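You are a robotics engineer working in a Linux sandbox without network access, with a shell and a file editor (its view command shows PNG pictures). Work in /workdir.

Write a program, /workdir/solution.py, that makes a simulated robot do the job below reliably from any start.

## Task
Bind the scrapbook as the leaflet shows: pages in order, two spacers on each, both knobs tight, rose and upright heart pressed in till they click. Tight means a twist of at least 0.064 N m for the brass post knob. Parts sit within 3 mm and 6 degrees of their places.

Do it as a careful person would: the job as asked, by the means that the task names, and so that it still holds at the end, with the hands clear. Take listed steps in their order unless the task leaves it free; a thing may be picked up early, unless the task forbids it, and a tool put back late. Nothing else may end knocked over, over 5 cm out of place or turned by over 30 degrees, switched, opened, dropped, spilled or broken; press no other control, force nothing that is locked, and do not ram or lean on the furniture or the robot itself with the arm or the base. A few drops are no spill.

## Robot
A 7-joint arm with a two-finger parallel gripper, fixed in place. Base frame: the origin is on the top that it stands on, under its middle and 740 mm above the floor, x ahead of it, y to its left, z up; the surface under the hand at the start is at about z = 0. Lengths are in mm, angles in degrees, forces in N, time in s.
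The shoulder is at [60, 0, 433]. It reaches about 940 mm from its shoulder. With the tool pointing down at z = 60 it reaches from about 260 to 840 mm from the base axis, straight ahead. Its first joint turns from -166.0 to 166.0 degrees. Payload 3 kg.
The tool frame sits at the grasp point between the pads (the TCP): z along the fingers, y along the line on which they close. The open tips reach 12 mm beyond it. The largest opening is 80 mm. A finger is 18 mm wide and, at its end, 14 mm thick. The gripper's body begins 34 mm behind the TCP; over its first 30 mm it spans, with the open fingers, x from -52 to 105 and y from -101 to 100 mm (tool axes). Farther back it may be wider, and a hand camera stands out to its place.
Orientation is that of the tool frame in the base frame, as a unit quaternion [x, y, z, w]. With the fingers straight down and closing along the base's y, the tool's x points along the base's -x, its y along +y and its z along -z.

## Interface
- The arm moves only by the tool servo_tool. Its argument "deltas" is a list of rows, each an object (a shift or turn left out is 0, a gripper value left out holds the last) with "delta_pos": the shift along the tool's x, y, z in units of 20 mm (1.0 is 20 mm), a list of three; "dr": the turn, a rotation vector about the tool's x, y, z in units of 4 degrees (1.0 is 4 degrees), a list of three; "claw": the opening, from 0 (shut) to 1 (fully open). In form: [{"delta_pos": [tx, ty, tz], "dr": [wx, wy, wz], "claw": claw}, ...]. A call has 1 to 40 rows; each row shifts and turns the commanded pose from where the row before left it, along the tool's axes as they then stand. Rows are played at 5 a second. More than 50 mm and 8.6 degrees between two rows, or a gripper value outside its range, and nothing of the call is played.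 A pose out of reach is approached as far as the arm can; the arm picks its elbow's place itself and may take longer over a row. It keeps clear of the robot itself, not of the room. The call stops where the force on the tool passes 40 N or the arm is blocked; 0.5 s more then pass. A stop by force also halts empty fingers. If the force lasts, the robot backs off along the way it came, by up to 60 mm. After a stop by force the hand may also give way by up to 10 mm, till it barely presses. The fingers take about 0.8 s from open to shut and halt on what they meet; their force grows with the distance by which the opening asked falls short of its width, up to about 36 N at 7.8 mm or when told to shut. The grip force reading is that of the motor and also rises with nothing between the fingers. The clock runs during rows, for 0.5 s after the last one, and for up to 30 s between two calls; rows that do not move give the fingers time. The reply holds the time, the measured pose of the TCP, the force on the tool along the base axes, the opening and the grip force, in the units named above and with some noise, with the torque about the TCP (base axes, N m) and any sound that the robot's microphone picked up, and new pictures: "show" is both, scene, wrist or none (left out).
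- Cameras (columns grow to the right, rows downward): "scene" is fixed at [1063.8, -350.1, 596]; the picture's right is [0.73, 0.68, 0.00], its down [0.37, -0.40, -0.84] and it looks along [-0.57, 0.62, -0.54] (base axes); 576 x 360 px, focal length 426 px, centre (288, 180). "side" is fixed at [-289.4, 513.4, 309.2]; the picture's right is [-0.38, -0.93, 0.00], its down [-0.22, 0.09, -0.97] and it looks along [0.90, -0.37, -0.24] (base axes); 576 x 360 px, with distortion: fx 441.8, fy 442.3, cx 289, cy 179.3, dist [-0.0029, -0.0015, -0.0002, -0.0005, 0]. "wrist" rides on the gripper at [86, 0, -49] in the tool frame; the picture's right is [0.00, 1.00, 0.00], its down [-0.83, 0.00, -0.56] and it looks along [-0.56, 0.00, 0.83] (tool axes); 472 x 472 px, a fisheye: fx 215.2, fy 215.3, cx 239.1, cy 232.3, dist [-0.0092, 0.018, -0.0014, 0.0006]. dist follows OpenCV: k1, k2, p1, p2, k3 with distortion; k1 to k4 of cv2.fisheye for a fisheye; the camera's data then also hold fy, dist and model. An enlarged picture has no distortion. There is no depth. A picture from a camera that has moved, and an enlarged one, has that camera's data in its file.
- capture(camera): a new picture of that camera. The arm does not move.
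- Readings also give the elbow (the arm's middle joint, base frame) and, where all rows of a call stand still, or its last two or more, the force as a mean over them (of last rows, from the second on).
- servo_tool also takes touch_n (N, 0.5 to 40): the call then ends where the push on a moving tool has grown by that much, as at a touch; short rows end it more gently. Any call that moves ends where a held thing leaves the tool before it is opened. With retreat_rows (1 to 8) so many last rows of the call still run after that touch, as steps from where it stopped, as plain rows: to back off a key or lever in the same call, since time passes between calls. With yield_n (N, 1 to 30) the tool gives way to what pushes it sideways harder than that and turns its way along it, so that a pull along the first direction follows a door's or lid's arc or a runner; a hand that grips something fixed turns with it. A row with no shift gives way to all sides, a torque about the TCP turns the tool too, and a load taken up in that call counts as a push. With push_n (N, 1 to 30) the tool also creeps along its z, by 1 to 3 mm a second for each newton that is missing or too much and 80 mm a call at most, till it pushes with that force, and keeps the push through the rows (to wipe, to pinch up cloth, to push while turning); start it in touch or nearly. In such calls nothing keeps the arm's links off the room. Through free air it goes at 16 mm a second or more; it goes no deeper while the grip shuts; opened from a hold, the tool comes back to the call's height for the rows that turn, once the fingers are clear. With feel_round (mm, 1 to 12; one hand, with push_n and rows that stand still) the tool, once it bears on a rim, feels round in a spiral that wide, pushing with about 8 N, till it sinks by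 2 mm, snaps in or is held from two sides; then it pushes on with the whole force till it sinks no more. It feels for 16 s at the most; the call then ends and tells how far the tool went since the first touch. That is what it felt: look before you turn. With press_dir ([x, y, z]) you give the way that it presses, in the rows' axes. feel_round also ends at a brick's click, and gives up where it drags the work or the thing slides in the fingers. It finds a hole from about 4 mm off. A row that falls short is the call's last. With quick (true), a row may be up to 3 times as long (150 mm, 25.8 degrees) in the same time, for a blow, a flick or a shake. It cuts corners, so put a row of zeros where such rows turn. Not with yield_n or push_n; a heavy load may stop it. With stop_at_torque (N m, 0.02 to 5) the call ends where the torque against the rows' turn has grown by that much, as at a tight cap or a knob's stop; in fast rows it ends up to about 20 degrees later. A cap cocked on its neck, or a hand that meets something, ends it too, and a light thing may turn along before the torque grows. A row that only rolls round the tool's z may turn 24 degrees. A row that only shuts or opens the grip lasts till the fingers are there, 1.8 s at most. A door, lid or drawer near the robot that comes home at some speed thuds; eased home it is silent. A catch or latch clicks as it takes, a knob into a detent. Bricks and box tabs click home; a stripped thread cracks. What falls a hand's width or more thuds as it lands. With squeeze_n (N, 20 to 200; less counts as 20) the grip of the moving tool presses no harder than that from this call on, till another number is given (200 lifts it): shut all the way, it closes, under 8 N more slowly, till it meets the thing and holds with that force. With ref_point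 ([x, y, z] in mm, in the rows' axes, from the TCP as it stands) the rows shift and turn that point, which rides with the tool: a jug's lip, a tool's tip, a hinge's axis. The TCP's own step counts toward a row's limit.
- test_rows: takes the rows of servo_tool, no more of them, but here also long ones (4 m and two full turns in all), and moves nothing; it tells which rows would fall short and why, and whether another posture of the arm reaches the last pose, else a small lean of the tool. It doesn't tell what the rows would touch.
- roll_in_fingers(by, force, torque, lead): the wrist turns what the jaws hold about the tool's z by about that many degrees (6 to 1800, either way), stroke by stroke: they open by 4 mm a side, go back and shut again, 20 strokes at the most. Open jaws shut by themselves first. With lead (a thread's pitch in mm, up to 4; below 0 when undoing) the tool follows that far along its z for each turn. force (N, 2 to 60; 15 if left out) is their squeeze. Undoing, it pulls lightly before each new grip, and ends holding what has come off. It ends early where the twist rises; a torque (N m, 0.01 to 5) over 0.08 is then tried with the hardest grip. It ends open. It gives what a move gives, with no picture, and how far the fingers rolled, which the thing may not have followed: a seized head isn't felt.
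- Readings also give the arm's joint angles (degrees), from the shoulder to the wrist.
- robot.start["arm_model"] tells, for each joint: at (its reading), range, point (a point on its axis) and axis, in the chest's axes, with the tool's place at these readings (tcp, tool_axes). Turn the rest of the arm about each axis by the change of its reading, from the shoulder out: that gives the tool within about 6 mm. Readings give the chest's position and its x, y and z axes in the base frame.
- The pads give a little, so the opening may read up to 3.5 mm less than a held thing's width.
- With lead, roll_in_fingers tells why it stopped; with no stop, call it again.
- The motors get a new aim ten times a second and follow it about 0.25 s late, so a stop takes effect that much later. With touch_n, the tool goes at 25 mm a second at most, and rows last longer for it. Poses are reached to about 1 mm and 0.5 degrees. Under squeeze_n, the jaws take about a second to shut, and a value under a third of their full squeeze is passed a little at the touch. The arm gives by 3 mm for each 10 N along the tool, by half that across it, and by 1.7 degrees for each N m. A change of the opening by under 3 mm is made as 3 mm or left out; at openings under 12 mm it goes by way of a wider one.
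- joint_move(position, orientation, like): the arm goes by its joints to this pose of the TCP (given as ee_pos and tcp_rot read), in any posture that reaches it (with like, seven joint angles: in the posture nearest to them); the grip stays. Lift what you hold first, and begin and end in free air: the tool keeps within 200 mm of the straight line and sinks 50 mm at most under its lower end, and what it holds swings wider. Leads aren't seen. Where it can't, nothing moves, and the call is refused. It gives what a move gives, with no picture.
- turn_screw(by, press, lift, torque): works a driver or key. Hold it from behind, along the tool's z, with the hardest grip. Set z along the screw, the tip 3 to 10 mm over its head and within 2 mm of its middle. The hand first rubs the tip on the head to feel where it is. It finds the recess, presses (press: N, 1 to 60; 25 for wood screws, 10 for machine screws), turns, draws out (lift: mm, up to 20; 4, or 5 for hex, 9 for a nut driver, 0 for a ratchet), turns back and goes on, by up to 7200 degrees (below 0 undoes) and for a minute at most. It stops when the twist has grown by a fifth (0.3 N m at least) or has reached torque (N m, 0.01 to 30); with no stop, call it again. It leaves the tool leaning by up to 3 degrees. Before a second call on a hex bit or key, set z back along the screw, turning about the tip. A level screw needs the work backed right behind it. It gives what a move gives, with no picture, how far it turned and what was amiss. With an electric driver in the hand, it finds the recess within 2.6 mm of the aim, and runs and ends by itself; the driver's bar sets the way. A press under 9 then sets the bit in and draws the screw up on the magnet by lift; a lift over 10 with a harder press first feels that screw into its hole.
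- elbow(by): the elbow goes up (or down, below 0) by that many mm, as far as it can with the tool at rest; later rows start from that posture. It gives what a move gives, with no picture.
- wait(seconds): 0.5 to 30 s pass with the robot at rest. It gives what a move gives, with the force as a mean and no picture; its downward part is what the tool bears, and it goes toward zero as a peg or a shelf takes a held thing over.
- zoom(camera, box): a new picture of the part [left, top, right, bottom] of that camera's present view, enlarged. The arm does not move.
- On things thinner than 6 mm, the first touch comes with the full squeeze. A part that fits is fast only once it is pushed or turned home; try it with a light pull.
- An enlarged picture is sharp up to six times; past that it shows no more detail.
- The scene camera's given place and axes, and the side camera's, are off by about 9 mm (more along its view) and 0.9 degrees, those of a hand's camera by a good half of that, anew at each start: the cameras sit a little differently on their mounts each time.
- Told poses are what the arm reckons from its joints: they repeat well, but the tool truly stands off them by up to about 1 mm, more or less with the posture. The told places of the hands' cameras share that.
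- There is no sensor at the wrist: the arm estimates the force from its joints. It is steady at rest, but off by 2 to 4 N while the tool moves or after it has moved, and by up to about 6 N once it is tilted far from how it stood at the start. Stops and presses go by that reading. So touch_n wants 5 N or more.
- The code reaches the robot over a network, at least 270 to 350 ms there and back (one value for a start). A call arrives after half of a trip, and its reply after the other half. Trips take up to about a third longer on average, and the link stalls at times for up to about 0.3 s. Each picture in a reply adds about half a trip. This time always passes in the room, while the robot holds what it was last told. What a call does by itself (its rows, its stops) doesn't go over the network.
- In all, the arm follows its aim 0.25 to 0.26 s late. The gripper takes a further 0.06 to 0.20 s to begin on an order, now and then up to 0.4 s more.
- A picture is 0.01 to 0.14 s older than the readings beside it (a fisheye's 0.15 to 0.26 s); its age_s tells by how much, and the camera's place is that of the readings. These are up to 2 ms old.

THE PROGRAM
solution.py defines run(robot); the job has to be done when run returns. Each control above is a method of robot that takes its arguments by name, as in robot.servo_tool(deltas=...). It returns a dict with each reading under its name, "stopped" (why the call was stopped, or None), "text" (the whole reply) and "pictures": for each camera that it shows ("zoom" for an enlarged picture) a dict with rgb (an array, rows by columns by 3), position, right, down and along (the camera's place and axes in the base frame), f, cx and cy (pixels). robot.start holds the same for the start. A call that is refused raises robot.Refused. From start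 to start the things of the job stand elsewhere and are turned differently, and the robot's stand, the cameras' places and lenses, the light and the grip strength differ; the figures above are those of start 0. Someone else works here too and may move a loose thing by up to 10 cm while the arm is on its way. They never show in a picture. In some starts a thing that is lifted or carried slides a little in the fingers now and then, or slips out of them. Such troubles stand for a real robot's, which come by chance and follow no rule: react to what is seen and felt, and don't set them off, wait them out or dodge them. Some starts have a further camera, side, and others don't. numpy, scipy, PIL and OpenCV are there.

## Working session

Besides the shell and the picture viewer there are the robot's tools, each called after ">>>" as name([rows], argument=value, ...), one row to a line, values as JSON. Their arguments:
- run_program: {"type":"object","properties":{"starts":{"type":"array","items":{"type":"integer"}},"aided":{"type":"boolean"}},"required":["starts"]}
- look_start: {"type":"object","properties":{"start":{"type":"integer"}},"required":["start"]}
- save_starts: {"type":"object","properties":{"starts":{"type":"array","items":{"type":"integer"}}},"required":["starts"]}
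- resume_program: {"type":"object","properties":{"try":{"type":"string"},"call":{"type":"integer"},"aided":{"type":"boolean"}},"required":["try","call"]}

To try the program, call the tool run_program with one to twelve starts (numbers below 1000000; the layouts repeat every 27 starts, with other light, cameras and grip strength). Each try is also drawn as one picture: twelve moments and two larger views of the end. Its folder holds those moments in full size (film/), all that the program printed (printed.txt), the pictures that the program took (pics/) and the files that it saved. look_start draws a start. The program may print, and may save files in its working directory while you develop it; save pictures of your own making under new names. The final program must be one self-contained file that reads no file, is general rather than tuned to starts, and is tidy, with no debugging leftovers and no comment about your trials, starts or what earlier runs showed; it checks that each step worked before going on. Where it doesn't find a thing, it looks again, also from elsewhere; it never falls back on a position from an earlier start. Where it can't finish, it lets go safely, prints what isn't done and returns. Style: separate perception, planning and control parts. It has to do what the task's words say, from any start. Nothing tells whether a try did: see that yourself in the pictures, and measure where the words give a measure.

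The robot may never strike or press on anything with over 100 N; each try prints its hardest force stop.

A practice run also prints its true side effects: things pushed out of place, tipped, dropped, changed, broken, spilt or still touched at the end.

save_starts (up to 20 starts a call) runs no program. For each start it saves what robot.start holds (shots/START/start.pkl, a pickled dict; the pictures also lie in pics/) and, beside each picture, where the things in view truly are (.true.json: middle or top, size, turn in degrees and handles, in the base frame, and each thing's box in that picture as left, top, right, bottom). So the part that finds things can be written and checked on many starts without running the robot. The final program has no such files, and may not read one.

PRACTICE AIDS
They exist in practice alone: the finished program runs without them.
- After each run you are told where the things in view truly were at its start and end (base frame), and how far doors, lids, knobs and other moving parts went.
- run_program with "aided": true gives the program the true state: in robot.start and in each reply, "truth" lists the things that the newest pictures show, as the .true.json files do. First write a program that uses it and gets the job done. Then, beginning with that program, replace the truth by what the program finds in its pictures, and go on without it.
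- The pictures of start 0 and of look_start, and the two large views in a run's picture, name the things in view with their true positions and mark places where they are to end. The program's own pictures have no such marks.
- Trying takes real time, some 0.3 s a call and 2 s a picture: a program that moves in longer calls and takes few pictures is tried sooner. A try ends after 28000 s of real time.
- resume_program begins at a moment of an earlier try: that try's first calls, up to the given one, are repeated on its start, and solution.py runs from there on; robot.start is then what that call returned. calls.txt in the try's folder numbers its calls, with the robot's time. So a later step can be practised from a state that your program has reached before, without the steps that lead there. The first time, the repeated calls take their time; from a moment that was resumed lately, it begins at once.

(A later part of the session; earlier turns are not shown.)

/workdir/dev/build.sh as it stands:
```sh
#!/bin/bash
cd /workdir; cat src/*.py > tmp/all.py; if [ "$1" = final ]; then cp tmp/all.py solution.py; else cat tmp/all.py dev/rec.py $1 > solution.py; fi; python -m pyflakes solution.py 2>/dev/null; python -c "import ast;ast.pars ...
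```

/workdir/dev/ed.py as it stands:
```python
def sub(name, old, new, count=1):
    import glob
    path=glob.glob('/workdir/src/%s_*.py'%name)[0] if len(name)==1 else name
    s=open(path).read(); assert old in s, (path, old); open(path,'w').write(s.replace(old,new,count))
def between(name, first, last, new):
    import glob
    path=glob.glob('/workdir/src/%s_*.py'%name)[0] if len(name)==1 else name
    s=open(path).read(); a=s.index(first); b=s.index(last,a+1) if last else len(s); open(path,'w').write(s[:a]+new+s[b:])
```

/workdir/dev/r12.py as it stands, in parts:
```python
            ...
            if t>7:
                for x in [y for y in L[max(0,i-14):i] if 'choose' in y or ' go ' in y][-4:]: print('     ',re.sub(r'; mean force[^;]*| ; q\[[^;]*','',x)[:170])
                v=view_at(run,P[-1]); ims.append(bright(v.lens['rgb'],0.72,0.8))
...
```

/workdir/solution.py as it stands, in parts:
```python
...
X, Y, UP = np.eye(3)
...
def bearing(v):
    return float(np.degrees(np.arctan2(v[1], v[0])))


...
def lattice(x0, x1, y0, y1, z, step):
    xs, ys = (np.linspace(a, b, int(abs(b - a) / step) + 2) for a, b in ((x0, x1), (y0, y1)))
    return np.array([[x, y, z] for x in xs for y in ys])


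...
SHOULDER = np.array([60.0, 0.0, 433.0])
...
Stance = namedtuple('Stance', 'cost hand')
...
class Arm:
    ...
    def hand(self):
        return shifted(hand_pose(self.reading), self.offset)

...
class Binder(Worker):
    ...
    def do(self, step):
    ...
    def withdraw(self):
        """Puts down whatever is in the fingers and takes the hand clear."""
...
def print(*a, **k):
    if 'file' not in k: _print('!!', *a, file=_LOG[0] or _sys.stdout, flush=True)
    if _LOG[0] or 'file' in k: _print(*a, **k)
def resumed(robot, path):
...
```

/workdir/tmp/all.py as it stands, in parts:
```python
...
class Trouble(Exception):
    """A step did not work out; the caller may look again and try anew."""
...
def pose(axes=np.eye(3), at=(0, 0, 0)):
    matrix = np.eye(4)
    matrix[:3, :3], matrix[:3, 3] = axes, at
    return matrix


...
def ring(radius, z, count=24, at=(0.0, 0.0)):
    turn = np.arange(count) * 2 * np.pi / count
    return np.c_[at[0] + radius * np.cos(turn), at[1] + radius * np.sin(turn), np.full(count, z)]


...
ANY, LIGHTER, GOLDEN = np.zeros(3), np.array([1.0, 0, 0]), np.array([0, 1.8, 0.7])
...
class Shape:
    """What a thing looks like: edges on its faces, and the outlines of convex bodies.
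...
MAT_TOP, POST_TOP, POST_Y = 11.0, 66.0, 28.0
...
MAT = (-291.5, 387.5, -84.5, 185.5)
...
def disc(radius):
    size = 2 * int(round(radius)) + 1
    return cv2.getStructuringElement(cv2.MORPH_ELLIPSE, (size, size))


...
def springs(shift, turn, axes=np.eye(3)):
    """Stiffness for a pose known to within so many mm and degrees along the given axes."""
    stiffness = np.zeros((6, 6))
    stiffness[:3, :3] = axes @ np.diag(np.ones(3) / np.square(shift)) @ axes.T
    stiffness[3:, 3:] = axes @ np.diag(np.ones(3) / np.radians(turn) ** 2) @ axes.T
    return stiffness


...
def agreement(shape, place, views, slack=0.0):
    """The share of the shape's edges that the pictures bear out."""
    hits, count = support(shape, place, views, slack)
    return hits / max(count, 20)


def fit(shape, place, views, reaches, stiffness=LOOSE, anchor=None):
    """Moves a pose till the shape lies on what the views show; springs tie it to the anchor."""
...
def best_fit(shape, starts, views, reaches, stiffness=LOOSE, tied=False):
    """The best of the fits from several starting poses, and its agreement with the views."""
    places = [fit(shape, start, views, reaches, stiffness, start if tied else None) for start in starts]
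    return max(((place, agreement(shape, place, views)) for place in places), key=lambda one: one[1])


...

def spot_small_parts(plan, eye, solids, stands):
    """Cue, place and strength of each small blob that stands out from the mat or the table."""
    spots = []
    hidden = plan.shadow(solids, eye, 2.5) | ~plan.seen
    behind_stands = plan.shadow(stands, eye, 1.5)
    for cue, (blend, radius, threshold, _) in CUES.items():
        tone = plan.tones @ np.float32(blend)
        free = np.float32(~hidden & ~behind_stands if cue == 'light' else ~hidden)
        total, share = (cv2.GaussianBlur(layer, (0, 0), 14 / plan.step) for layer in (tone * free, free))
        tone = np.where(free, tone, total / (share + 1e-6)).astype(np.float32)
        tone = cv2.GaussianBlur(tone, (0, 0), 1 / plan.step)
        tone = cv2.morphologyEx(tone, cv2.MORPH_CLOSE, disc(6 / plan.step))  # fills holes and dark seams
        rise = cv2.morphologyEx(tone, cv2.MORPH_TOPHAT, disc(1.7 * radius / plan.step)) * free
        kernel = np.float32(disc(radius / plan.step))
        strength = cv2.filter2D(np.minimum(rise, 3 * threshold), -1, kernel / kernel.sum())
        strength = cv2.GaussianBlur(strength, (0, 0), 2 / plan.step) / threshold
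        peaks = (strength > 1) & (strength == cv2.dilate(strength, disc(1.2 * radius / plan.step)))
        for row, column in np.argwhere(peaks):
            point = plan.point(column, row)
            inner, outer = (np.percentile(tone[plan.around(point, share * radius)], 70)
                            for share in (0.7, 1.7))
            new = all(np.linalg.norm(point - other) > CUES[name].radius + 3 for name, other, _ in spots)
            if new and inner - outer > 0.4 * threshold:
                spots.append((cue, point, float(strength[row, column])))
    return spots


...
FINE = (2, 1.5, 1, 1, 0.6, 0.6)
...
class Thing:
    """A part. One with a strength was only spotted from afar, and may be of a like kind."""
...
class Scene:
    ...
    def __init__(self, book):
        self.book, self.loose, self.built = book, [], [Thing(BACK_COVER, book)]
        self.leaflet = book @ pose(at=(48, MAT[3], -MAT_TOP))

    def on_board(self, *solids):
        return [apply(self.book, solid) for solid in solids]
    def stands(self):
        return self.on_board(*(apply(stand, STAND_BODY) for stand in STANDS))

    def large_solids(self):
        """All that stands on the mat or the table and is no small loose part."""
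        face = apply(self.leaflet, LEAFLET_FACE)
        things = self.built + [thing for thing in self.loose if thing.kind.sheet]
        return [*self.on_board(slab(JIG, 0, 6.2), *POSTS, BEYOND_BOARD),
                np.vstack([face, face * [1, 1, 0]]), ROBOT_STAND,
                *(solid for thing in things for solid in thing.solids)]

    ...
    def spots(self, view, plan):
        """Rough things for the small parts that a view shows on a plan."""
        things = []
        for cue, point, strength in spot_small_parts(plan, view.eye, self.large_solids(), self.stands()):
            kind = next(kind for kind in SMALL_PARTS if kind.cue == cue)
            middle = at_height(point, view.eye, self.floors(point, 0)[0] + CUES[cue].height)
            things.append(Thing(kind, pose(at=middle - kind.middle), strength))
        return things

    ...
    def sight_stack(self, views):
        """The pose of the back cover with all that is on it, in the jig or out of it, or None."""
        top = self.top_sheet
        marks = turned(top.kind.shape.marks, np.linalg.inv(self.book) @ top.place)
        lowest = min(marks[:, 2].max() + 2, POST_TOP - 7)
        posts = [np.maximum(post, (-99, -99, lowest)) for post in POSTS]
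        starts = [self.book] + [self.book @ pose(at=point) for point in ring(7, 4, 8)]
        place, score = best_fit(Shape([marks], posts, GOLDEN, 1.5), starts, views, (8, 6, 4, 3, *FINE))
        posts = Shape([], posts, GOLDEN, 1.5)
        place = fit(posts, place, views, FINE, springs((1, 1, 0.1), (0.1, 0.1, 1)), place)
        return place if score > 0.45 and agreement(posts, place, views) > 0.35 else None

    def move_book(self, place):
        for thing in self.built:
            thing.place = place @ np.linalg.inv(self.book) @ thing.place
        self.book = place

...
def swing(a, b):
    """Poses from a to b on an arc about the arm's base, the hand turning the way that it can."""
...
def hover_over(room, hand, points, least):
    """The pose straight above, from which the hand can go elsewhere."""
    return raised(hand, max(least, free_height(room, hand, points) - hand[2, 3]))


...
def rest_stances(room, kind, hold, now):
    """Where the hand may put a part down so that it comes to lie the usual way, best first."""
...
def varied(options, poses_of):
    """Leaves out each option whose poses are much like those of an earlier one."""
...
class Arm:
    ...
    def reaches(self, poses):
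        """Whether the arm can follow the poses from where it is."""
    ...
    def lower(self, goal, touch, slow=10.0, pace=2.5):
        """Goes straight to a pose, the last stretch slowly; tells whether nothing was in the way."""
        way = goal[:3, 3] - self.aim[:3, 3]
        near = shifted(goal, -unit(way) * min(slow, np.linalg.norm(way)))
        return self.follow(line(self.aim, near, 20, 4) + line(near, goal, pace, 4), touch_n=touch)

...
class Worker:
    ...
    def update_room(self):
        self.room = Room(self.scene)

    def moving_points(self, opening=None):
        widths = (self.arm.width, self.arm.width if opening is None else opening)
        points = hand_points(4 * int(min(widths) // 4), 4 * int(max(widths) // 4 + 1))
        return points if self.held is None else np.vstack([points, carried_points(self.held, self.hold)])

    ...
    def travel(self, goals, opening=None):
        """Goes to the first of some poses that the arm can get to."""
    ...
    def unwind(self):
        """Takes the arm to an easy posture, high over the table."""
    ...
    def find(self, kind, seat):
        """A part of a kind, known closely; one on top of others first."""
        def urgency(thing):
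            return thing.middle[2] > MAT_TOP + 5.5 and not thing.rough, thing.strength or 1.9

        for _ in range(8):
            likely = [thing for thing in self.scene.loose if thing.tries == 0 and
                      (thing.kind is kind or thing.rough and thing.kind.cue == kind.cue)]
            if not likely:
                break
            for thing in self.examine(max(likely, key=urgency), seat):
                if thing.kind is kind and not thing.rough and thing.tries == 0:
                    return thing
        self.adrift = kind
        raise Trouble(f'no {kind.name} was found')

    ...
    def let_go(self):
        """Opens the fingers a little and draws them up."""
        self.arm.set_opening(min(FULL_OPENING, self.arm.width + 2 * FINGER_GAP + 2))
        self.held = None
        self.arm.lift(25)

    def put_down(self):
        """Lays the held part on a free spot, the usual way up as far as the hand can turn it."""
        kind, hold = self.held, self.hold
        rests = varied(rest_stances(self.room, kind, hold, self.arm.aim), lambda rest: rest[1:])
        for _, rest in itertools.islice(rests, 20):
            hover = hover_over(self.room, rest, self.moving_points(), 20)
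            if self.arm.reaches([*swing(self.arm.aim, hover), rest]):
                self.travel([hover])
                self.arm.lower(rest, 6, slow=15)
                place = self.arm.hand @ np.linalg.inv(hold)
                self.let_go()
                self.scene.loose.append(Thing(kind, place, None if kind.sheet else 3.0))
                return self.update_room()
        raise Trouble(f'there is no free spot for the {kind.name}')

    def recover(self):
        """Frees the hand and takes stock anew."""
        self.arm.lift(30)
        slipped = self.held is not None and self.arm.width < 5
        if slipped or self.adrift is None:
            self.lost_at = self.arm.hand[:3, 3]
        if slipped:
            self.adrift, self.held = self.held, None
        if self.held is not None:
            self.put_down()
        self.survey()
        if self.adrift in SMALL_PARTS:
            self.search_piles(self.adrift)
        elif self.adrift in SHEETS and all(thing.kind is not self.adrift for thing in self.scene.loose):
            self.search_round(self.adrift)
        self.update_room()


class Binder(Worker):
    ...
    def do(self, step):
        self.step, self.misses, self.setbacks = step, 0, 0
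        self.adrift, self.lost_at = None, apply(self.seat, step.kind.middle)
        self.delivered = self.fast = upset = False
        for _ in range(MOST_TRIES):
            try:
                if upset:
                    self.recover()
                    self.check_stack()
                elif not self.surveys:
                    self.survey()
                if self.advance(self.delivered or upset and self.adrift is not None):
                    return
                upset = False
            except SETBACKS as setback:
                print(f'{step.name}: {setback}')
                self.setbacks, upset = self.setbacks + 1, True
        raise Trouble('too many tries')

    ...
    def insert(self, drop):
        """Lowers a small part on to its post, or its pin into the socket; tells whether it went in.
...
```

```bash
cd /workdir; cat > tmp/e1.py <<'E'
import sys; sys.path.insert(0,'dev')
from ed import *
between('e','''        starts = [self.book] + [self.book @ pose(at=point) for point in ring(7, 4, 8)]''','''    def move_book''','''        whole, posts = Shape([marks], posts, GOLDEN, 1.5), Shape([], posts, GOLDEN, 1.5)
        in_jig = best_fit(whole, [self.book], views, (3, *FINE), springs((3, 3, 0.2), (0.1, 0.1, 3)), True)
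        starts = [self.book] + [self.book @ pose(at=point) for point in ring(7, 4, 8)]
        for place, score in (in_jig, best_fit(whole, starts, views, (8, 6, 4, 3, *FINE))):
            place = fit(posts, place, views, FINE, springs((1, 1, 0.1), (0.1, 0.1, 1)), place)
            if score > 0.45 and agreement(posts, place, views) > 0.58:
                return place
        return None

''')
sub('e','''def spot_small_parts(plan, eye, solids, stands):
    """Cue, place and strength of each small blob that stands out from the mat or the table."""''','''def spot_small_parts(plan, eye, solids, stands, faintest=1.0):
    """Cue, place and strength of each small blob that stands out from the mat or the table."""''')
sub('e','''        peaks = (strength > 1) & (strength == cv2.dilate(strength, disc(1.2 * radius / plan.step)))
        for row, column in np.argwhere(peaks):''','''        peaks = strength == cv2.dilate(strength, disc(1.2 * radius / plan.step))
        for row, column in np.argwhere(peaks & (strength > faintest)):''')
sub('e','''        self.leaflet = book @ pose(at=(48, MAT[3], -MAT_TOP))
''','''        self.leaflet = book @ pose(at=(48, MAT[3], -MAT_TOP))
        self.faintest = 1.0  # how much a blob has to stand out to be looked into
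''')
sub('e','''        for cue, point, strength in spot_small_parts(plan, view.eye, self.large_solids(), self.stands()):
''','''        blobs = spot_small_parts(plan, view.eye, self.large_solids(), self.stands(), self.faintest)
        for cue, point, strength in blobs:
''')
sub('h','''        self.adrift = kind
        raise Trouble(f'no {kind.name} was found')''','''        self.adrift, self.scene.faintest = kind, max(0.45, self.scene.faintest - 0.4)
        raise Trouble(f'no {kind.name} was found')''')
sub('h','''        self.step, self.misses, self.setbacks = step, 0, 0
''','''        self.step, self.misses, self.setbacks, self.scene.faintest = step, 0, 0, 1.0
''')
between('h','''    def put_down(self):''','''    def recover(self):''','''    def choose_rest(self):
        """Poses over and on a free spot for the held part that the arm can get to, or None."""
        rests = varied(rest_stances(self.room, self.held, self.hold, self.arm.aim), lambda rest: rest[1:])
        for _, rest in itertools.islice(rests, 20):
            hover = hover_over(self.room, rest, self.moving_points(), 20)
            if self.arm.reaches([*swing(self.arm.aim, hover), rest]):
                return hover, rest
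        return None

    def put_down(self):
        """Lays the held part on a free spot, the usual way up as far as the hand can turn it."""
        kind, way = self.held, self.choose_rest()
        if way is None:
            self.unwind()
            way = self.choose_rest()
        if way is None:
            raise Trouble(f'there is no free spot for the {kind.name}')
        self.travel(way[:1])
        self.arm.lower(way[1], 6, slow=15)
        place = self.arm.hand @ np.linalg.inv(self.hold)
        self.let_go()
        self.scene.loose.append(Thing(kind, place, None if kind.sheet else 3.0))
        self.update_room()

''')
E
python tmp/e1.py; awk 'length>105 {print FILENAME": "FNR": "$0}' src/*.py; cat dev/x9.py; sed -n 2066,2080p runs/030_start181/log.txt | cut -c1-250
```

```text
src/e_find.py: 155:     spots = np.vstack([point * [1, 1, 0] + lattice(-112, 112, -112, 112, z, 16) for z in range(14, 100, 17)])
src/e_find.py: 471:         in_jig = best_fit(whole, [self.book], views, (3, *FINE), springs((3, 3, 0.2), (0.1, 0.1, 3)), True)
src/f_plan.py: 239:             found.append(Stance(3 * effort + 0.7 * crowding + lift / 8 + turning + abs(hand[2, 1]), hand))
src/h_job.py: 182:         """Looks from all sides for a sheet that may lean on something: where it was lost, and the book."""
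src/h_job.py: 185:             point, first = np.array([*point[:2], 45]), bearing(point - SHOULDER) + 10 * (self.surveys % 3)
src/h_job.py: 266:         way = unit(UP - grasp[2, 1] * grasp[:3, 1]) if kind.sheet else UP  # along the sides that it grips
src/h_job.py: 295:         rests = varied(rest_stances(self.room, self.held, self.hold, self.arm.aim), lambda rest: rest[1:])
def _run(robot):
    w,steps=resumed(robot,'/workdir/runs/028_start160/state_20.pkl')
    w.arm.aim=w.arm.hand; w.surveys=1; w.held=PAGES[0]; w.hold=np.eye(4)
    adv=Binder.advance; first=[1]
    def advance(self,m):
        if first: first.pop(); raise Trouble('slip')
        return adv(self,m)
    Binder.advance=advance
    try: w.do(steps[0])
    except Trouble as t: print(t)
    w.withdraw()
MOST_TRIES=4
  #1551 w4292 go deltas=5 t2804.7 ; [279.5, 264.5, 116.9] ; F[-2.7, 2.7, -1.8] ; w23.3 ; q[22.7, 41.1, 13.0, 122.5, -162.3, -32.8, 30.7] ; out of reach, approached as far as the arm can: row 3 (row 3: joint 5, 6 at its end (1 is at the shoulder); sho
> put_down 
  #1552 w4293 test_rows deltas=11 every row is in reach
  #1553 w4294 test_rows deltas=11 every row is in reach
  #1554 w4297 go deltas=12 t2808.8 ; [322.4, 370.5, 63.3] ; F[-1.5, 1.0, 1.0] ; w23.3 ; q[129.9, 79.8, -56.1, 115.0, -147.2, -14.3, 72.3]
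  #1555 w4300 go deltas=9 touch_n=6 t2811.9 ; [323.0, 370.3, 27.5] ; F[-4.1, 2.4, 3.3] ; w23.3 ; q[128.9, 85.0, -54.2, 111.2, -143.7, -14.4, 72.9]
  #1556 w4303 go deltas=2 t2813.4 ; [323.0, 370.3, 27.5] ; F[-4.0, 2.4, 3.4] ; mean force: [-4.02, 2.42, 3.42] ; w33.3 ; q[128.9, 85.0, -54.2, 111.2, -143.7, -14.4, 72.9]
  #1557 w4304 go deltas=4 t2815.0 ; [322.8, 370.2, 52.9] ; F[-2.6, 2.4, 0.6] ; w33.3 ; q[129.6, 81.3, -55.7, 114.2, -144.8, -14.3, 71.0]
> survey 
  #1558 w4305 test_rows deltas=16 would fall short: row 6, 7, 8, 9, 10, 11, 12, 13, 14, 15 (row 6: joint 5, 6 at its end (1 is at the shoulder); short by 8.0 mm and 4.0 degrees; another posture of the arm reaches the last pose)
  #1559 w4305 test_rows deltas=17 would fall short: row 6, 7, 8, 9, 10, 11, 12, 13, 14, 15, 16 (row 6: joint 5, 6 at its end (1 is at the shoulder); short by 13.0 mm and 8.0 degrees; another posture of the arm reaches the last pose)
  #1560 w4305 test_rows deltas=14 would fall short: row 6, 7, 8, 9, 10, 11, 12, 13 (row 6: joint 5, 6 at its end (1 is at the shoulder); short by 8.0 mm and 3.0 degrees; another posture of the arm reaches the last pose)
  #1561 w4306 test_rows deltas=19 would fall short: row 6, 7, 8, 9, 10, 11, 12, 13, 14, 15, 16, 17, 18 (row 6: joint 5, 6 at its end (1 is at the shoulder); short by 12.0 mm and 8.0 degrees; another posture of the arm reaches the last pose)
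  #1562 w4306 test_rows deltas=12 would fall short: row 6, 7, 8, 9, 10, 11 (row 6: joint 5, 6 at its end (1 is at the shoulder); short by 4.0 mm and 2.0 degrees; another posture of the arm reaches the last pose)
  #1563 w4307 test_rows deltas=21 would fall short: row 6, 7, 8, 9, 10, 11, 12, 13, 14, 15, 16, 17, 18, 19, 20 (row 6: joint 5, 6 at its end (1 is at the shoulder); short by 10.0 mm and 8.0 degrees; another posture of the arm reaches the last pose)
```

```bash
cd /workdir; grep -h -B1 "joint_move" runs/0[23]*/log.txt | grep -o "joint_move\|q\[[^]]*\]" | paste -s | sed 's/\(q\[[^]]*\]\)\tjoint_move\t\(q\[[^]]*\]\)/\n\1 -> \2\n/g' | grep -- "->" | tail -30; grep -c "> unwind" runs/0[23]*/log.txt | grep -v ":0"
```

```text
q[-77.0, 23.6, 103.8, 145.4, -32.9, 45.8, -25.9] -> q[-76.5, 24.9, 103.0, 145.5, -34.8, 45.9, -24.7]
q[-78.6, 22.0, 105.3, 145.8, -31.1, 44.8, -27.4] -> q[-77.5, 23.3, 104.2, 145.6, -32.8, 45.6, -26.2]
q[27.8, 31.4, -15.7, 117.1, -163.0, -32.8, 64.8] -> q[-78.2, 46.1, 97.7, 143.3, -55.5, 60.0, -10.4]
q[-56.0, -5.2, 32.7, 118.5, 1.5, 96.1, -1.8] -> q[-55.8, -5.3, 32.6, 118.6, 1.8, 95.9, -2.0]
q[-55.5, -5.4, 32.5, 118.7, 2.1, 96.0, -2.0] -> q[-55.3, -5.6, 32.3, 118.8, 2.4, 96.1, -2.2]
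q[-51.8, -7.2, 27.8, 120.6, 1.7, 95.9, -3.2] -> q[-48.5, -8.9, 29.7, 121.0, 3.2, 96.1, -4.7]
q[-43.2, -4.9, 20.5, 118.6, 0.8, 96.1, -0.8] -> q[-43.1, -5.0, 20.5, 118.7, 1.0, 96.1, -0.7]
q[-42.9, -5.0, 20.3, 118.7, 1.4, 96.2, -1.1] -> q[-42.9, -5.0, 20.3, 118.7, 1.4, 96.2, -1.3]
q[115.7, 59.7, -83.2, 130.8, -164.3, -32.7, 72.9] -> q[42.3, -7.1, -23.4, 147.5, -4.2, 39.0, -47.0]
q[95.0, 11.2, -52.9, 140.4, -163.5, -32.7, 32.6] -> q[114.7, -53.5, -82.6, 142.4, -60.5, 65.8, -7.7]
q[-7.4, -7.6, 30.7, 147.2, 6.2, 39.5, -54.7] -> q[-7.4, -7.5, 30.7, 147.1, 6.1, 39.6, -54.7]
q[6.8, -6.6, 16.4, 147.3, 2.9, 39.1, -51.7] -> q[6.8, -6.7, 16.4, 147.2, 2.9, 39.4, -52.2]
q[104.7, 58.5, -51.1, 110.1, -163.5, -32.5, 86.4] -> q[22.2, -6.7, 8.7, 147.5, 1.9, 39.1, -51.5]
runs/020_start10/log.txt:5
runs/020_start11/log.txt:4
runs/026_start23/log.txt:1
runs/028_start136/log.txt:1
runs/028_start154/log.txt:1
runs/030_start139/log.txt:2
runs/030_start181/log.txt:1
```

```bash
cd /workdir; cat > tmp/e2.py <<'E'
import sys; sys.path.insert(0,'dev')
from ed import *
sub('e','''    spots = np.vstack([point * [1, 1, 0] + lattice(-112, 112, -112, 112, z, 16) for z in range(14, 100, 17)])
''','''    spots = point * [1, 1, 0] + np.vstack([lattice(-112, 112, -112, 112, z, 16)
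                                           for z in range(14, 100, 17)])
''')
sub('e','''        in_jig = best_fit(whole, [self.book], views, (3, *FINE), springs((3, 3, 0.2), (0.1, 0.1, 3)), True)
''','''        in_jig = best_fit(whole, [self.book], views, (3, *FINE),
                          springs((3, 3, 0.2), (0.1, 0.1, 3)), tied=True)
''')
sub('f','''            found.append(Stance(3 * effort + 0.7 * crowding + lift / 8 + turning + abs(hand[2, 1]), hand))
''','''            cost = 3 * effort + 0.7 * crowding + lift / 8 + turning + abs(hand[2, 1])
            found.append(Stance(cost, hand))
''')
sub('h','''"""Looks from all sides for a sheet that may lean on something: where it was lost, and the book."""''','''"""Looks from all sides for a sheet that may lean somewhere: where it was lost, or on the book."""''')
sub('h','''            point, first = np.array([*point[:2], 45]), bearing(point - SHOULDER) + 10 * (self.surveys % 3)
''','''            point = np.array([*point[:2], 45])
            first = bearing(point - SHOULDER) + 10 * (self.surveys % 3)
''')
sub('h','''else UP  # along the sides that it grips''','''else UP  # along the gripped sides''')
sub('h','''        rests = varied(rest_stances(self.room, self.held, self.hold, self.arm.aim), lambda rest: rest[1:])
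        for _, rest in itertools.islice(rests, 20):''','''        rests = rest_stances(self.room, self.held, self.hold, self.arm.aim)
        for _, rest in itertools.islice(varied(rests, lambda one: [one.hand]), 20):''')
sub('h','''"""Looks from all sides for a sheet that may lean somewhere: where it was lost, or on the book."""''','''"""Looks from all sides for a sheet that may lean, where it was lost and at the book."""''')
E
python tmp/e2.py; awk 'length>105 {print FILENAME": "FNR": "$0}' src/*.py
cat > dev/x10.py <<'E'
def _run(robot):
    w,steps=resumed(robot,'/workdir/runs/030_start142/state_944.pkl')
    try: w.do(steps[0])
    except Trouble as t: print(t)
    w.withdraw()
MOST_TRIES=7
E
dev/build.sh dev/x10.py; python -c "import runpy; runpy.run_path('solution.py')"
```

```text
2415 solution.py
```

>>> resume_program(try="030_start142", call=944)

```text
start 142: the program ran to its end; ended at 2170 s after 389 calls; force stops 0; side effects: none; picture: runs/031_start142/film.png
truly, at the start (base frame, mm): pink album page middle [166.0, 356.0, 16.0], turned -172.0 degrees; pearl spacer middle [358.0, 213.0, 15.0], turned -121.0 degrees; pearl spacer middle [261.0, 149.0, 7.0], turned 168.0 degrees; green album page middle [792.0, 203.0, 16.0], turned -35.0 degrees; pearl spacer middle [382.0, 410.0, 15.0], turned 101.0 degrees; pearl spacer middle [377.0, 249.0, 15.0], turned 50.0 degrees; yellow album page middle [214.0, 233.0, 16.0], turned 0.0 degrees; pearl spacer middle [285.0, 332.0, 15.0], turned -143.0 degrees; pearl spacer middle [333.0, 416.0, 15.0], turned -70.0 degrees; blue album page middle [777.0, 359.0, 16.0], turned 24.0 degrees; pearl spacer middle [564.0, 276.0, 15.0], turned 42.0 degrees; pearl spacer middle [329.0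, 286.0, 15.0], turned -18.0 degrees; front cover middle [470.0, 371.0, 17.0], turned 0.0 degrees; brass post knob middle [597.0, 140.0, 11.0], turned -1.0 degrees; brass post knob middle [598.0, 260.0, 19.0], turned 0.0 degrees; red paper rose middle [599.0, 325.0, 28.0], turned 0.0 degrees
truly, at the end (base frame, mm): pink album page middle [476.0, 244.0, 28.0], turned 0.0 degrees; pearl spacer middle [526.0, 24.0, 4.0], turned -151.0 degrees; pearl spacer middle [261.0, 149.0, 7.0], turned 168.0 degrees; green album page middle [792.0, 203.0, 16.0], turned -35.0 degrees; pearl spacer middle [422.0, 217.0, 38.0], turned 80.0 degrees; pearl spacer middle [422.0, 273.0, 30.0], turned 59.0 degrees; yellow album page middle [214.0, 233.0, 16.0], turned 0.0 degrees; pearl spacer middle [421.0, 216.0, 46.0], turned 145.0 degrees; pearl spacer middle [422.0, 217.0, 30.0], turned -100.0 degrees; blue album page middle [777.0, 359.0, 16.0], turned 24.0 degrees; pearl spacer middle [564.0, 276.0, 15.0], turned 42.0 degrees; pearl spacer middle [329.0, 286.0, 15.0], turned -18.0 degrees; front cover middle [498.0, 362.0, 17.0], turned 0.0 degrees; brass post knob middle [597.0, 140.0, 11.0], turned -1.0 degrees; brass post knob middle [598.0, 260.0, 19.0], turned 0.0 degrees; red paper rose middle [599.0, 325.0, 28.0], turned 0.0 degrees
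lower spacer on the blue page: no spacer was found
lower spacer on the blue page: the spacer is not seen in its place
lower spacer on the blue page: the spacer met something on its way to the book
lower spacer on the blue page: the spacer is not seen in its place
too many tries
```

```bash
cd /workdir; grep -n "^!!\|========\|take_stock\|choose_pick\|is_there True" runs/031_start142/log.txt | cut -c1-560 | head -30
```

```text
1:> do ======== lower spacer on the blue page (call 0)
2:!! lower spacer on the blue page: no spacer was found
24:< take_stock leaflet [49.0, 216.8, -10.8] t0.2 y-0.0 front cover [510, 361, 19] t0; rose [599, 324, 29] 2.6; spacer [360, 212, 17] 2.3; rose [792, 195, 29] 0.9; spacer [733, 199, 17] 2.0; spacer [330, 285, 17] 2.0; knob [599, 259, 21] 2.8; knob [226, 272, 21] 1.7; spacer [383, 410, 17] 2.0; knob [613, 402, 21] 2.6; spacer [285, 334, 17] 1.2; spacer [563, 274, 17] 2.1; spacer [262, 145, 6] 0.9; spacer [803, 230, 17] 0.9; knob [197, 265, 21] 2.0; knob [191, 208, 21] 1.8; knob [596, 139, 10] 2.5; spacer [332, 414, 17] 2.3; spacer [824, 211, 6] 1.1; space
186:< is_there True spacer [333.2, 415.6, 15.5] t0.0 y121.8 [0.71, 0.74] 
188:< choose_pick cost 1.4 w16 part at [-3.0, -0.0, 9.2] z-axis [0.0, -0.0] grasp [331.7, 413.0, 24.7] h-118 p-0 tw185 drop [419.4, 214.2, 70.1] h-150 p0 tw179 
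239:!! lower spacer on the blue page: the spacer is not seen in its place
252:< take_stock leaflet [49.2, 217.0, -10.7] t0.4 y0.0 front cover [509, 362, 18] t0; knob [611, 405, 21] 2.7; rose [599, 324, 29] 2.6; spacer [705, 366, 17] 0.9; spacer [564, 275, 17] 2.2; knob [598, 261, 21] 2.7; knob [253, 268, 21] 1.7; knob [193, 266, 21] 1.8; spacer [737, 302, 17] 1.3; knob [188, 229, 21] 1.9; spacer [276, 242, 17] 1.2; spacer [286, 330, 17] 2.4; knob [227, 196, 21] 0.9; spacer [331, 284, 17] 2.2; spacer [264, 192, 17] 0.7; spacer [805, 228, 17] 1.0; spacer [381, 410, 17] 2.2; spacer [359, 211, 17] 2.4; spacer [787, 392, 17] 0.8; s
413:< is_there True spacer [358.1, 212.6, 15.5] t0.0 y-0.4 [0.7, 0.75] 
415:< choose_pick cost 1.5 w16 part at [-3.0, -0.0, 9.2] z-axis [0.0, -0.0] grasp [355.2, 211.8, 24.7] h-165 p-0 tw159 drop [419.1, 214.9, 70.1] h-165 p0 tw164 
437:!! lower spacer on the blue page: the spacer met something on its way to the book
466:< take_stock leaflet [49.0, 216.7, -10.6] t0.5 y-0.0 front cover [510, 362, 19] t0; rose [599, 324, 29] 2.6; spacer [276, 242, 17] 1.3; spacer [330, 285, 17] 2.1; rose [795, 201, 29] 0.9; spacer [733, 199, 17] 1.9; knob [599, 259, 21] 2.8; knob [225, 271, 21] 1.7; spacer [381, 410, 17] 2.3; knob [613, 402, 21] 2.6; spacer [287, 334, 17] 1.3; spacer [563, 274, 17] 2.2; knob [194, 203, 21] 1.7; spacer [262, 145, 6] 0.8; knob [197, 265, 21] 2.1; spacer [803, 230, 17] 0.8; spacer [837, 162, 6] 0.8; knob [596, 139, 10] 2.5; spacer [821, 210, 6] 1.1; space
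611:< is_there True spacer [382.4, 409.2, 15.4] t0.0 y120.2 [0.65, 0.72] 
613:< choose_pick cost 0.7 w16 part at [0.0, -0.0, 9.2] z-axis [0.0, -0.0] grasp [382.4, 409.2, 24.6] h-60 p-0 tw248 drop [422.0, 215.7, 70.1] h-75 p0 tw254 
653:!! lower spacer on the blue page: the spacer is not seen in its place
666:< take_stock leaflet [49.1, 216.9, -10.6] t0.5 y-0.1 front cover [510, 362, 18] t0; knob [611, 405, 21] 2.7; rose [599, 324, 29] 2.6; spacer [705, 366, 17] 1.0; spacer [564, 275, 17] 2.2; knob [598, 261, 21] 2.7; knob [253, 266, 21] 1.7; knob [194, 268, 21] 1.8; spacer [737, 302, 17] 1.4; knob [188, 229, 21] 1.9; spacer [274, 242, 17] 1.2; spacer [286, 330, 17] 2.3; spacer [329, 286, 17] 2.1; spacer [264, 192, 17] 0.6; spacer [805, 228, 17] 1.0; knob [597, 139, 10] 2.7; spacer [787, 392, 17] 0.8; spacer [264, 143, 6] 0.8; spacer [836, 158, 6] 0.8; sp
831:< is_there True spacer [285.3, 331.4, 15.6] t0.0 y0.7 [0.72, 0.74] 
833:< choose_pick cost 0.7 w16 part at [0.0, -0.0, 9.2] z-axis [0.0, -0.0] grasp [285.3, 331.4, 24.8] h-59 p-0 tw245 drop [422.0, 215.7, 70.1] h-90 p0 tw239 
861:!! too many tries
```

```bash
cd /workdir; dev/build.sh; python -c "import runpy; runpy.run_path('solution.py')" && echo ok; tail -3 solution.py | cut -c1-120
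```

```text
2409 solution.py
ok
    say('END')
_spy(Scene, 'sight_stack', lambda r, s, v: _b(None if r is None else np.linalg.inv(s.book) @ r))
_spy(Scene, 'threaded_hole', lambda r, s, p: str(r))
```

>>> run_program(starts=[142,295,291,280])

```text
start 142: the program ran to its end; ended at 1412 s after 806 calls; force stops 0; side effects: none; picture: runs/032_start142/film.png
truly, at the start (base frame, mm): pink album page middle [166.0, 356.0, 16.0], turned -172.0 degrees; pearl spacer middle [358.0, 213.0, 15.0], turned -121.0 degrees; pearl spacer middle [261.0, 149.0, 7.0], turned 168.0 degrees; green album page middle [792.0, 203.0, 16.0], turned -35.0 degrees; pearl spacer middle [382.0, 410.0, 15.0], turned 101.0 degrees; pearl spacer middle [377.0, 249.0, 15.0], turned 50.0 degrees; yellow album page middle [214.0, 233.0, 16.0], turned 0.0 degrees; pearl spacer middle [285.0, 332.0, 15.0], turned -143.0 degrees; pearl spacer middle [333.0, 416.0, 15.0], turned -70.0 degrees; blue album page middle [777.0, 359.0, 16.0], turned 24.0 degrees; pearl spacer middle [564.0, 276.0, 15.0], turned 42.0 degrees; pearl spacer middle [329.0, 286.0, 15.0], turned -18.0 degrees; front cover middle [470.0, 371.0, 17.0], turned 0.0 degrees; brass post knob middle [597.0, 140.0, 11.0], turned -1.0 degrees; brass post knob middle [598.0, 260.0, 19.0], turned 0.0 degrees; red paper rose middle [599.0, 325.0, 28.0], turned 0.0 degrees
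truly, at the end (base frame, mm): pink album page middle [476.0, 245.0, 28.0], turned 0.0 degrees; pearl spacer middle [422.0, 218.0, 29.0], turned -125.0 degrees; green album page middle [476.0, 245.0, 39.0], turned 0.0 degrees; pearl spacer middle [422.0, 274.0, 29.0], turned 92.0 degrees; pearl spacer middle [422.0, 274.0, 50.0], turned 53.0 degrees; yellow album page middle [476.0, 245.0, 49.0], turned 0.0 degrees; pearl spacer middle [422.0, 217.0, 50.0], turned -176.0 degrees; pearl spacer middle [422.0, 217.0, 40.0], turned -101.0 degrees; blue album page middle [476.0, 245.0, 60.0], turned 0.0 degrees; pearl spacer middle [422.0, 273.0, 61.0], turned -33.0 degrees; front cover middle [470.0, 247.0, 71.0], turned 1.0 degrees; brass post knob middle [422.0, 273.0, 77.0], turned 28.0 degrees; brass post knob middle [422.0, 217.0, 77.0], turned -14.0 degrees; red paper rose middle [483.0, 235.0, 81.0], turned 1.0 degrees; heart charm middle [482.0, 267.0, 77.0], turned 1.0 degrees; back cover middle [470.0, 245.0, 45.0], turned 0.0 degrees
upper spacer on the blue page: the fingers met something on their way to the spacer
lower spacer on the blue page: no spacer was found
The scrapbook is bound.

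start 295: the program ran to its end; ended at 1532 s after 891 calls; force stops 1, the hardest at 40 N; side effects: none; picture: runs/032_start295/film.png
truly, at the start (base frame, mm): pink album page middle [261.0, -214.0, 16.0], turned -90.0 degrees; pearl spacer middle [-36.0, -289.0, 4.0], turned -62.0 degrees; pearl spacer middle [51.0, -329.0, 7.0], turned -92.0 degrees; green album page middle [60.0, -742.0, 16.0], turned 178.0 degrees; pearl spacer middle [261.0, -382.0, 15.0], turned -111.0 degrees; pearl spacer middle [339.0, -283.0, 7.0], turned 93.0 degrees; yellow album page middle [133.0, -214.0, 16.0], turned -90.0 degrees; pearl spacer middle [162.0, -370.0, 15.0], turned -159.0 degrees; pearl spacer middle [216.0, -318.0, 15.0], turned -10.0 degrees; blue album page middle [339.0, -789.0, 15.0], turned 81.0 degrees; pearl spacer middle [250.0, -345.0, 15.0], turned 147.0 degrees; pearl spacer middle [339.0, -179.0, 4.0], turned 89.0 degrees; front cover middle [271.0, -470.0, 17.0], turned -90.0 degrees; brass post knob middle [102.0, -583.0, 19.0], turned -174.0 degrees; brass post knob middle [25.0, -591.0, 8.0], turned -17.0 degrees; red paper rose middle [211.0, -592.0, 23.0], turned -19.0 degrees
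truly, at the end (base frame, mm): pink album page middle [145.0, -476.0, 28.0], turned -91.0 degrees; pearl spacer middle [117.0, -422.0, 50.0], turned -38.0 degrees; pearl spacer middle [117.0, -422.0, 61.0], turned -104.0 degrees; green album page middle [144.0, -476.0, 39.0], turned -91.0 degrees; pearl spacer middle [118.0, -421.0, 29.0], turned -132.0 degrees; pearl spacer middle [173.0, -422.0, 61.0], turned 111.0 degrees; yellow album page middle [144.0, -476.0, 49.0], turned -91.0 degrees; pearl spacer middle [173.0, -422.0, 40.0], turned -166.0 degrees; pearl spacer middle [117.0, -422.0, 40.0], turned -25.0 degrees; blue album page middle [146.0, -476.0, 60.0], turned -90.0 degrees; pearl spacer middle [173.0, -422.0, 50.0], turned 134.0 degrees; front cover middle [145.0, -469.0, 71.0], turned -90.0 degrees; brass post knob middle [174.0, -422.0, 77.0], turned -171.0 degrees; brass post knob middle [118.0, -422.0, 77.0], turned 127.0 degrees; red paper rose middle [134.0, -481.0, 81.0], turned -15.0 degrees; heart charm middle [165.0, -481.0, 77.0], turned -90.0 degrees
blue page: the blue page met something on its way to the book
The scrapbook is bound.

start 291: the program ran to its end; ended at 1258 s after 723 calls; force stops 0; side effects: none; picture: runs/032_start291/film.png
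truly, at the start (base frame, mm): pink album page middle [243.0, 222.0, 16.0], turned -98.0 degrees; pearl spacer middle [356.0, -119.0, 4.0], turned -94.0 degrees; pearl spacer middle [446.0, 13.0, 15.0], turned -54.0 degrees; green album page middle [799.0, 108.0, 16.0], turned -2.0 degrees; pearl spacer middle [324.0, 288.0, 4.0], turned -61.0 degrees; pearl spacer middle [387.0, 279.0, 15.0], turned -15.0 degrees; yellow album page middle [264.0, 83.0, 16.0], turned 0.0 degrees; pearl spacer middle [387.0, 106.0, 15.0], turned -76.0 degrees; pearl spacer middle [608.0, 219.0, 15.0], turned -54.0 degrees; blue album page middle [842.0, 251.0, 16.0], turned -158.0 degrees; pearl spacer middle [425.0, 96.0, 15.0], turned 25.0 degrees; pearl spacer middle [414.0, 220.0, 15.0], turned 0.0 degrees; front cover middle [520.0, 221.0, 17.0], turned 0.0 degrees; brass post knob middle [648.0, 55.0, 19.0], turned 0.0 degrees; brass post knob middle [648.0, 110.0, 19.0], turned 0.0 degrees; red paper rose middle [667.0, 171.0, 22.0], turned -124.0 degrees
truly, at the end (base frame, mm): pink album page middle [526.0, 95.0, 28.0], turned 0.0 degrees; green album page middle [525.0, 95.0, 39.0], turned 0.0 degrees; pearl spacer middle [471.0, 67.0, 40.0], turned -107.0 degrees; pearl spacer middle [471.0, 123.0, 40.0], turned -31.0 degrees; yellow album page middle [525.0, 96.0, 49.0], turned 0.0 degrees; pearl spacer middle [471.0, 123.0, 29.0], turned -82.0 degrees; pearl spacer middle [472.0, 68.0, 50.0], turned -71.0 degrees; blue album page middle [526.0, 95.0, 60.0], turned 0.0 degrees; pearl spacer middle [472.0, 124.0, 50.0], turned 21.0 degrees; pearl spacer middle [472.0, 123.0, 61.0], turned -18.0 degrees; front cover middle [519.0, 96.0, 71.0], turned 0.0 degrees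; brass post knob middle [472.0, 123.0, 77.0], turned -11.0 degrees; brass post knob middle [472.0, 67.0, 77.0], turned 8.0 degrees; red paper rose middle [531.0, 83.0, 81.0], turned 180.0 degrees; heart charm middle [531.0, 116.0, 77.0], turned 1.0 degrees; back cover middle [520.0, 95.0, 45.0], turned 0.0 degrees
green page: the fingers did not close on the green page
The scrapbook is bound.

start 280: the program ran to its end; ended at 1584 s after 884 calls; force stops 0; side effects: none; picture: runs/032_start280/film.png
truly, at the start (base frame, mm): pink album page middle [255.0, 372.0, 16.0], turned 174.0 degrees; pearl spacer middle [454.0, 41.0, 4.0], turned -144.0 degrees; pearl spacer middle [626.0, 59.0, 4.0], turned 31.0 degrees; green album page middle [877.0, 120.0, 16.0], turned -87.0 degrees; pearl spacer middle [418.0, 220.0, 15.0], turned 0.0 degrees; pearl spacer middle [350.0, 355.0, 15.0], turned 99.0 degrees; yellow album page middle [314.0, 183.0, 16.0], turned 0.0 degrees; pearl spacer middle [466.0, 314.0, 15.0], turned 82.0 degrees; pearl spacer middle [378.0, 317.0, 15.0], turned -102.0 degrees; blue album page middle [823.0, 323.0, 16.0], turned -138.0 degrees; pearl spacer middle [297.0, 282.0, 15.0], turned -10.0 degrees; pearl spacer middle [665.0, 390.0, 7.0], turned -174.0 degrees; front cover middle [570.0, 321.0, 17.0], turned 0.0 degrees; brass post knob middle [698.0, 155.0, 19.0], turned 0.0 degrees; brass post knob middle [698.0, 210.0, 19.0], turned 0.0 degrees; red paper rose middle [699.0, 275.0, 28.0], turned 0.0 degrees
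truly, at the end (base frame, mm): pink album page middle [576.0, 195.0, 28.0], turned 0.0 degrees; pearl spacer middle [522.0, 167.0, 61.0], turned -140.0 degrees; pearl spacer middle [522.0, 223.0, 61.0], turned 39.0 degrees; green album page middle [576.0, 195.0, 39.0], turned 0.0 degrees; pearl spacer middle [522.0, 167.0, 29.0], turned -12.0 degrees; pearl spacer middle [522.0, 167.0, 40.0], turned 4.0 degrees; yellow album page middle [576.0, 195.0, 49.0], turned 0.0 degrees; pearl spacer middle [522.0, 223.0, 29.0], turned 67.0 degrees; pearl spacer middle [522.0, 223.0, 40.0], turned -126.0 degrees; blue album page middle [576.0, 195.0, 60.0], turned 0.0 degrees; pearl spacer middle [522.0, 167.0, 50.0], turned -36.0 degrees; pearl spacer middle [522.0, 223.0, 50.0], turned -158.0 degrees; front cover middle [570.0, 196.0, 71.0], turned 1.0 degrees; brass post knob middle [522.0, 223.0, 77.0], turned 13.0 degrees; brass post knob middle [522.0, 167.0, 77.0], turned 11.0 degrees; red paper rose middle [583.0, 184.0, 81.0], turned 2.0 degrees
upper spacer on the pink page: stopped in row 10: the held thing left the tool; the commanded pose is now the measured one
The scrapbook is bound.
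```

```bash
cd /workdir; n=$(grep -n "stopped.*40\|force limit\|passed" runs/032_start295/log.txt | head -3 | cut -c1-60); echo "$n"; n=$(grep -n "^!! blue page" runs/032_start295/log.txt | cut -d: -f1); sed -n "$((n-34)),$((n+6))p" runs/032_start295/log.txt | sed 's/; mean force[^;]*//' | cut -c1-330
```

```text
628:  #493 w1127 go deltas=6 touch_n=8 t698.2 ; [179.0, -283
  #345 w665 capture  taken
  #346 w668 test_rows deltas=10 every row is in reach
  #347 w671 go deltas=11 t467.2 ; [370.7, -249.7, 198.8] ; F[-0.2, -2.1, 0.5] ; w80.0 ; q[-86.8, 12.4, 45.6, 146.0, -12.1, 41.0, 14.2]
  #348 w672 capture  taken
< take_stock leaflet [26.8, 213.2, -10.9] t0.1 y-1.0 blue page [306, -720, 17] t0; front cover [271, -481, 19] t0; rose [211, -594, 29] 2.3; spacer [51, -327, 6] 1.7; knob [287, -599, 21] 1.0; spacer [337, -284, 6] 1.8; knob [312, -590, 21] 2.3; knob [23, -590, 10] 2.7; knob [101, -583, 21] 2.8; spacer [447, -218, 6] 1.4 (6.2s)
  #349 w685 test_rows deltas=22 every row is in reach
  #350 w690 go deltas=23 t479.7 ; [301.2, -761.3, 152.1] ; F[1.1, -1.8, 1.3] ; w80.0 ; q[-80.0, 62.1, 12.2, 67.6, -26.3, 39.5, 40.6]
  #351 w692 capture  taken
  #352 w692 test_rows deltas=5 every row is in reach
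  #353 w694 go deltas=6 t482.5 ; [312.5, -712.2, 101.2] ; F[0.7, -2.1, 2.2] ; w80.0 ; q[-76.2, 63.1, 9.3, 70.4, -20.4, 44.4, 69.6]
  #354 w696 zoom box=[134, 121, 342, 329] 1.88 times; it has an f, cx and cy of its own
< is_sheet True blue page [297.8, -779.8, 10.8] t0.1 y82.3 [0.83, 0.8] 
  #355 w697 test_rows deltas=19 every row is in reach
< choose_pick cost 2.7 w66 part at [-58.77, -0.0, 24.16] z-axis [-7.0, -0.0] grasp [306.0, -719.0, 27.5] h82 p-7 tw152 drop [145.7, -482.5, 70.8] h-90 p-7 tw351 
  #356 w697 test_rows deltas=5 every row is in reach
  #357 w700 go deltas=6 t485.9 ; [306.0, -719.6, 68.1] ; F[-1.2, -0.8, 1.0] ; w73.9 ; q[-80.7, 68.1, 14.1, 68.2, -24.9, 39.9, 40.0]
  #358 w703 zoom box=[111, 120, 365, 375] 1.35 times; it has an f, cx and cy of its own
  #359 w706 go deltas=4 touch_n=8 t488.6 ; [306.5, -719.9, 40.3] ; F[0.0, -1.0, 1.4] ; w73.9 ; q[-79.9, 72.3, 13.3, 64.6, -24.6, 39.2, 39.7]
  #360 w707 go deltas=2 touch_n=8 t489.8 ; [307.3, -720.8, 40.3] ; F[-0.1, -1.2, 1.2] ; w73.9 ; q[-79.6, 72.8, 13.4, 63.4, -24.4, 40.3, 39.4]
  #361 w709 go deltas=2 touch_n=8 t491.1 ; [306.7, -720.0, 39.2] ; F[-0.8, -0.7, 1.9] ; w73.9 ; q[-79.7, 72.6, 13.2, 64.1, -24.5, 39.5, 39.9]
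  #362 w712 go deltas=6 touch_n=8 t493.1 ; [307.2, -719.9, 27.1] ; F[0.2, -0.7, 1.8] ; w73.9 ; q[-79.3, 74.5, 12.9, 62.2, -24.3, 39.3, 39.7]
  #363 w720 go deltas=2 squeeze_n=200 t495.0 ; [306.6, -719.7, 27.2] ; F[0.0, -1.9, 1.5] ; w65.0 ; q[-79.3, 74.4, 12.9, 62.5, -24.2, 39.2, 39.7]
< threaded_hole None 
  #364 w725 go deltas=5 t496.8 ; [306.7, -719.4, 62.7] ; F[0.6, -0.6, 0.3] ; w65.0 ; q[-81.0, 69.1, 14.7, 67.4, -25.9, 40.3, 40.8]
  #365 w726 zoom box=[106, 175, 366, 435] 1.03 times; it has an f, cx and cy of its own
< measure_hold part at [-58.45, 0.62, 23.53] z-axis [-7.1, 0.1] 0.84 (expected part at [-58.93, 0.22, 23.9] z-axis [-7.1, 0.1]) turn 0.1 
  #366 w727 test_rows deltas=25 every row is in reach
  #367 w728 test_rows deltas=27 every row is in reach
  #368 w742 go deltas=28 t504.3 ; [154.4, -482.3, 104.2] ; F[17.7, -3.9, 3.3] ; w65.5 ; q[-136.2, 50.8, 50.9, 126.5, -60.3, 43.1, -128.9]
  #369 w744 zoom box=[107, 175, 367, 435] 1.03 times; it has an f, cx and cy of its own
< measure_hold part at [-58.22, -1.85, 31.26] z-axis [-10.7, 1.5] 0.74 (expected part at [-58.45, 0.62, 23.53] z-axis [-7.1, 0.1]) turn 4.4 
  #370 w750 test_rows deltas=2 every row is in reach
> thread [146.5, -484.2, 74.0] h-88 p-11 tw352
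  #371 w760 go deltas=4 touch_n=8 t507.1 ; [150.9, -484.9, 102.2] ; F[1.8, -1.3, 0.9] ; w57.4 ; q[-135.0, 51.6, 50.9, 124.1, -58.0, 47.4, -133.5] ; stopped in row 3: the force on the tool changed by as much as was asked; the commanded pose now lies on the row's line, as far along as the tool got
!! blue page: the blue page met something on its way to the book
> recover 
  #372 w762 go deltas=5 t508.9 ; [150.9, -485.2, 131.5] ; F[0.6, -1.0, 1.1] ; w0.0 ; q[-137.4, 48.2, 54.4, 125.8, -54.6, 49.0, -135.2]
> survey 
  #373 w762 test_rows deltas=13 every row is in reach
  #374 w766 go deltas=14 t512.8 ; [215.0, -688.7, 258.9] ; F[1.9, -1.6, 1.3] ; w80.0 ; q[-101.9, 48.1, 38.4, 81.7, -45.4, 69.7, -52.3]
  #375 w768 capture  taken
```

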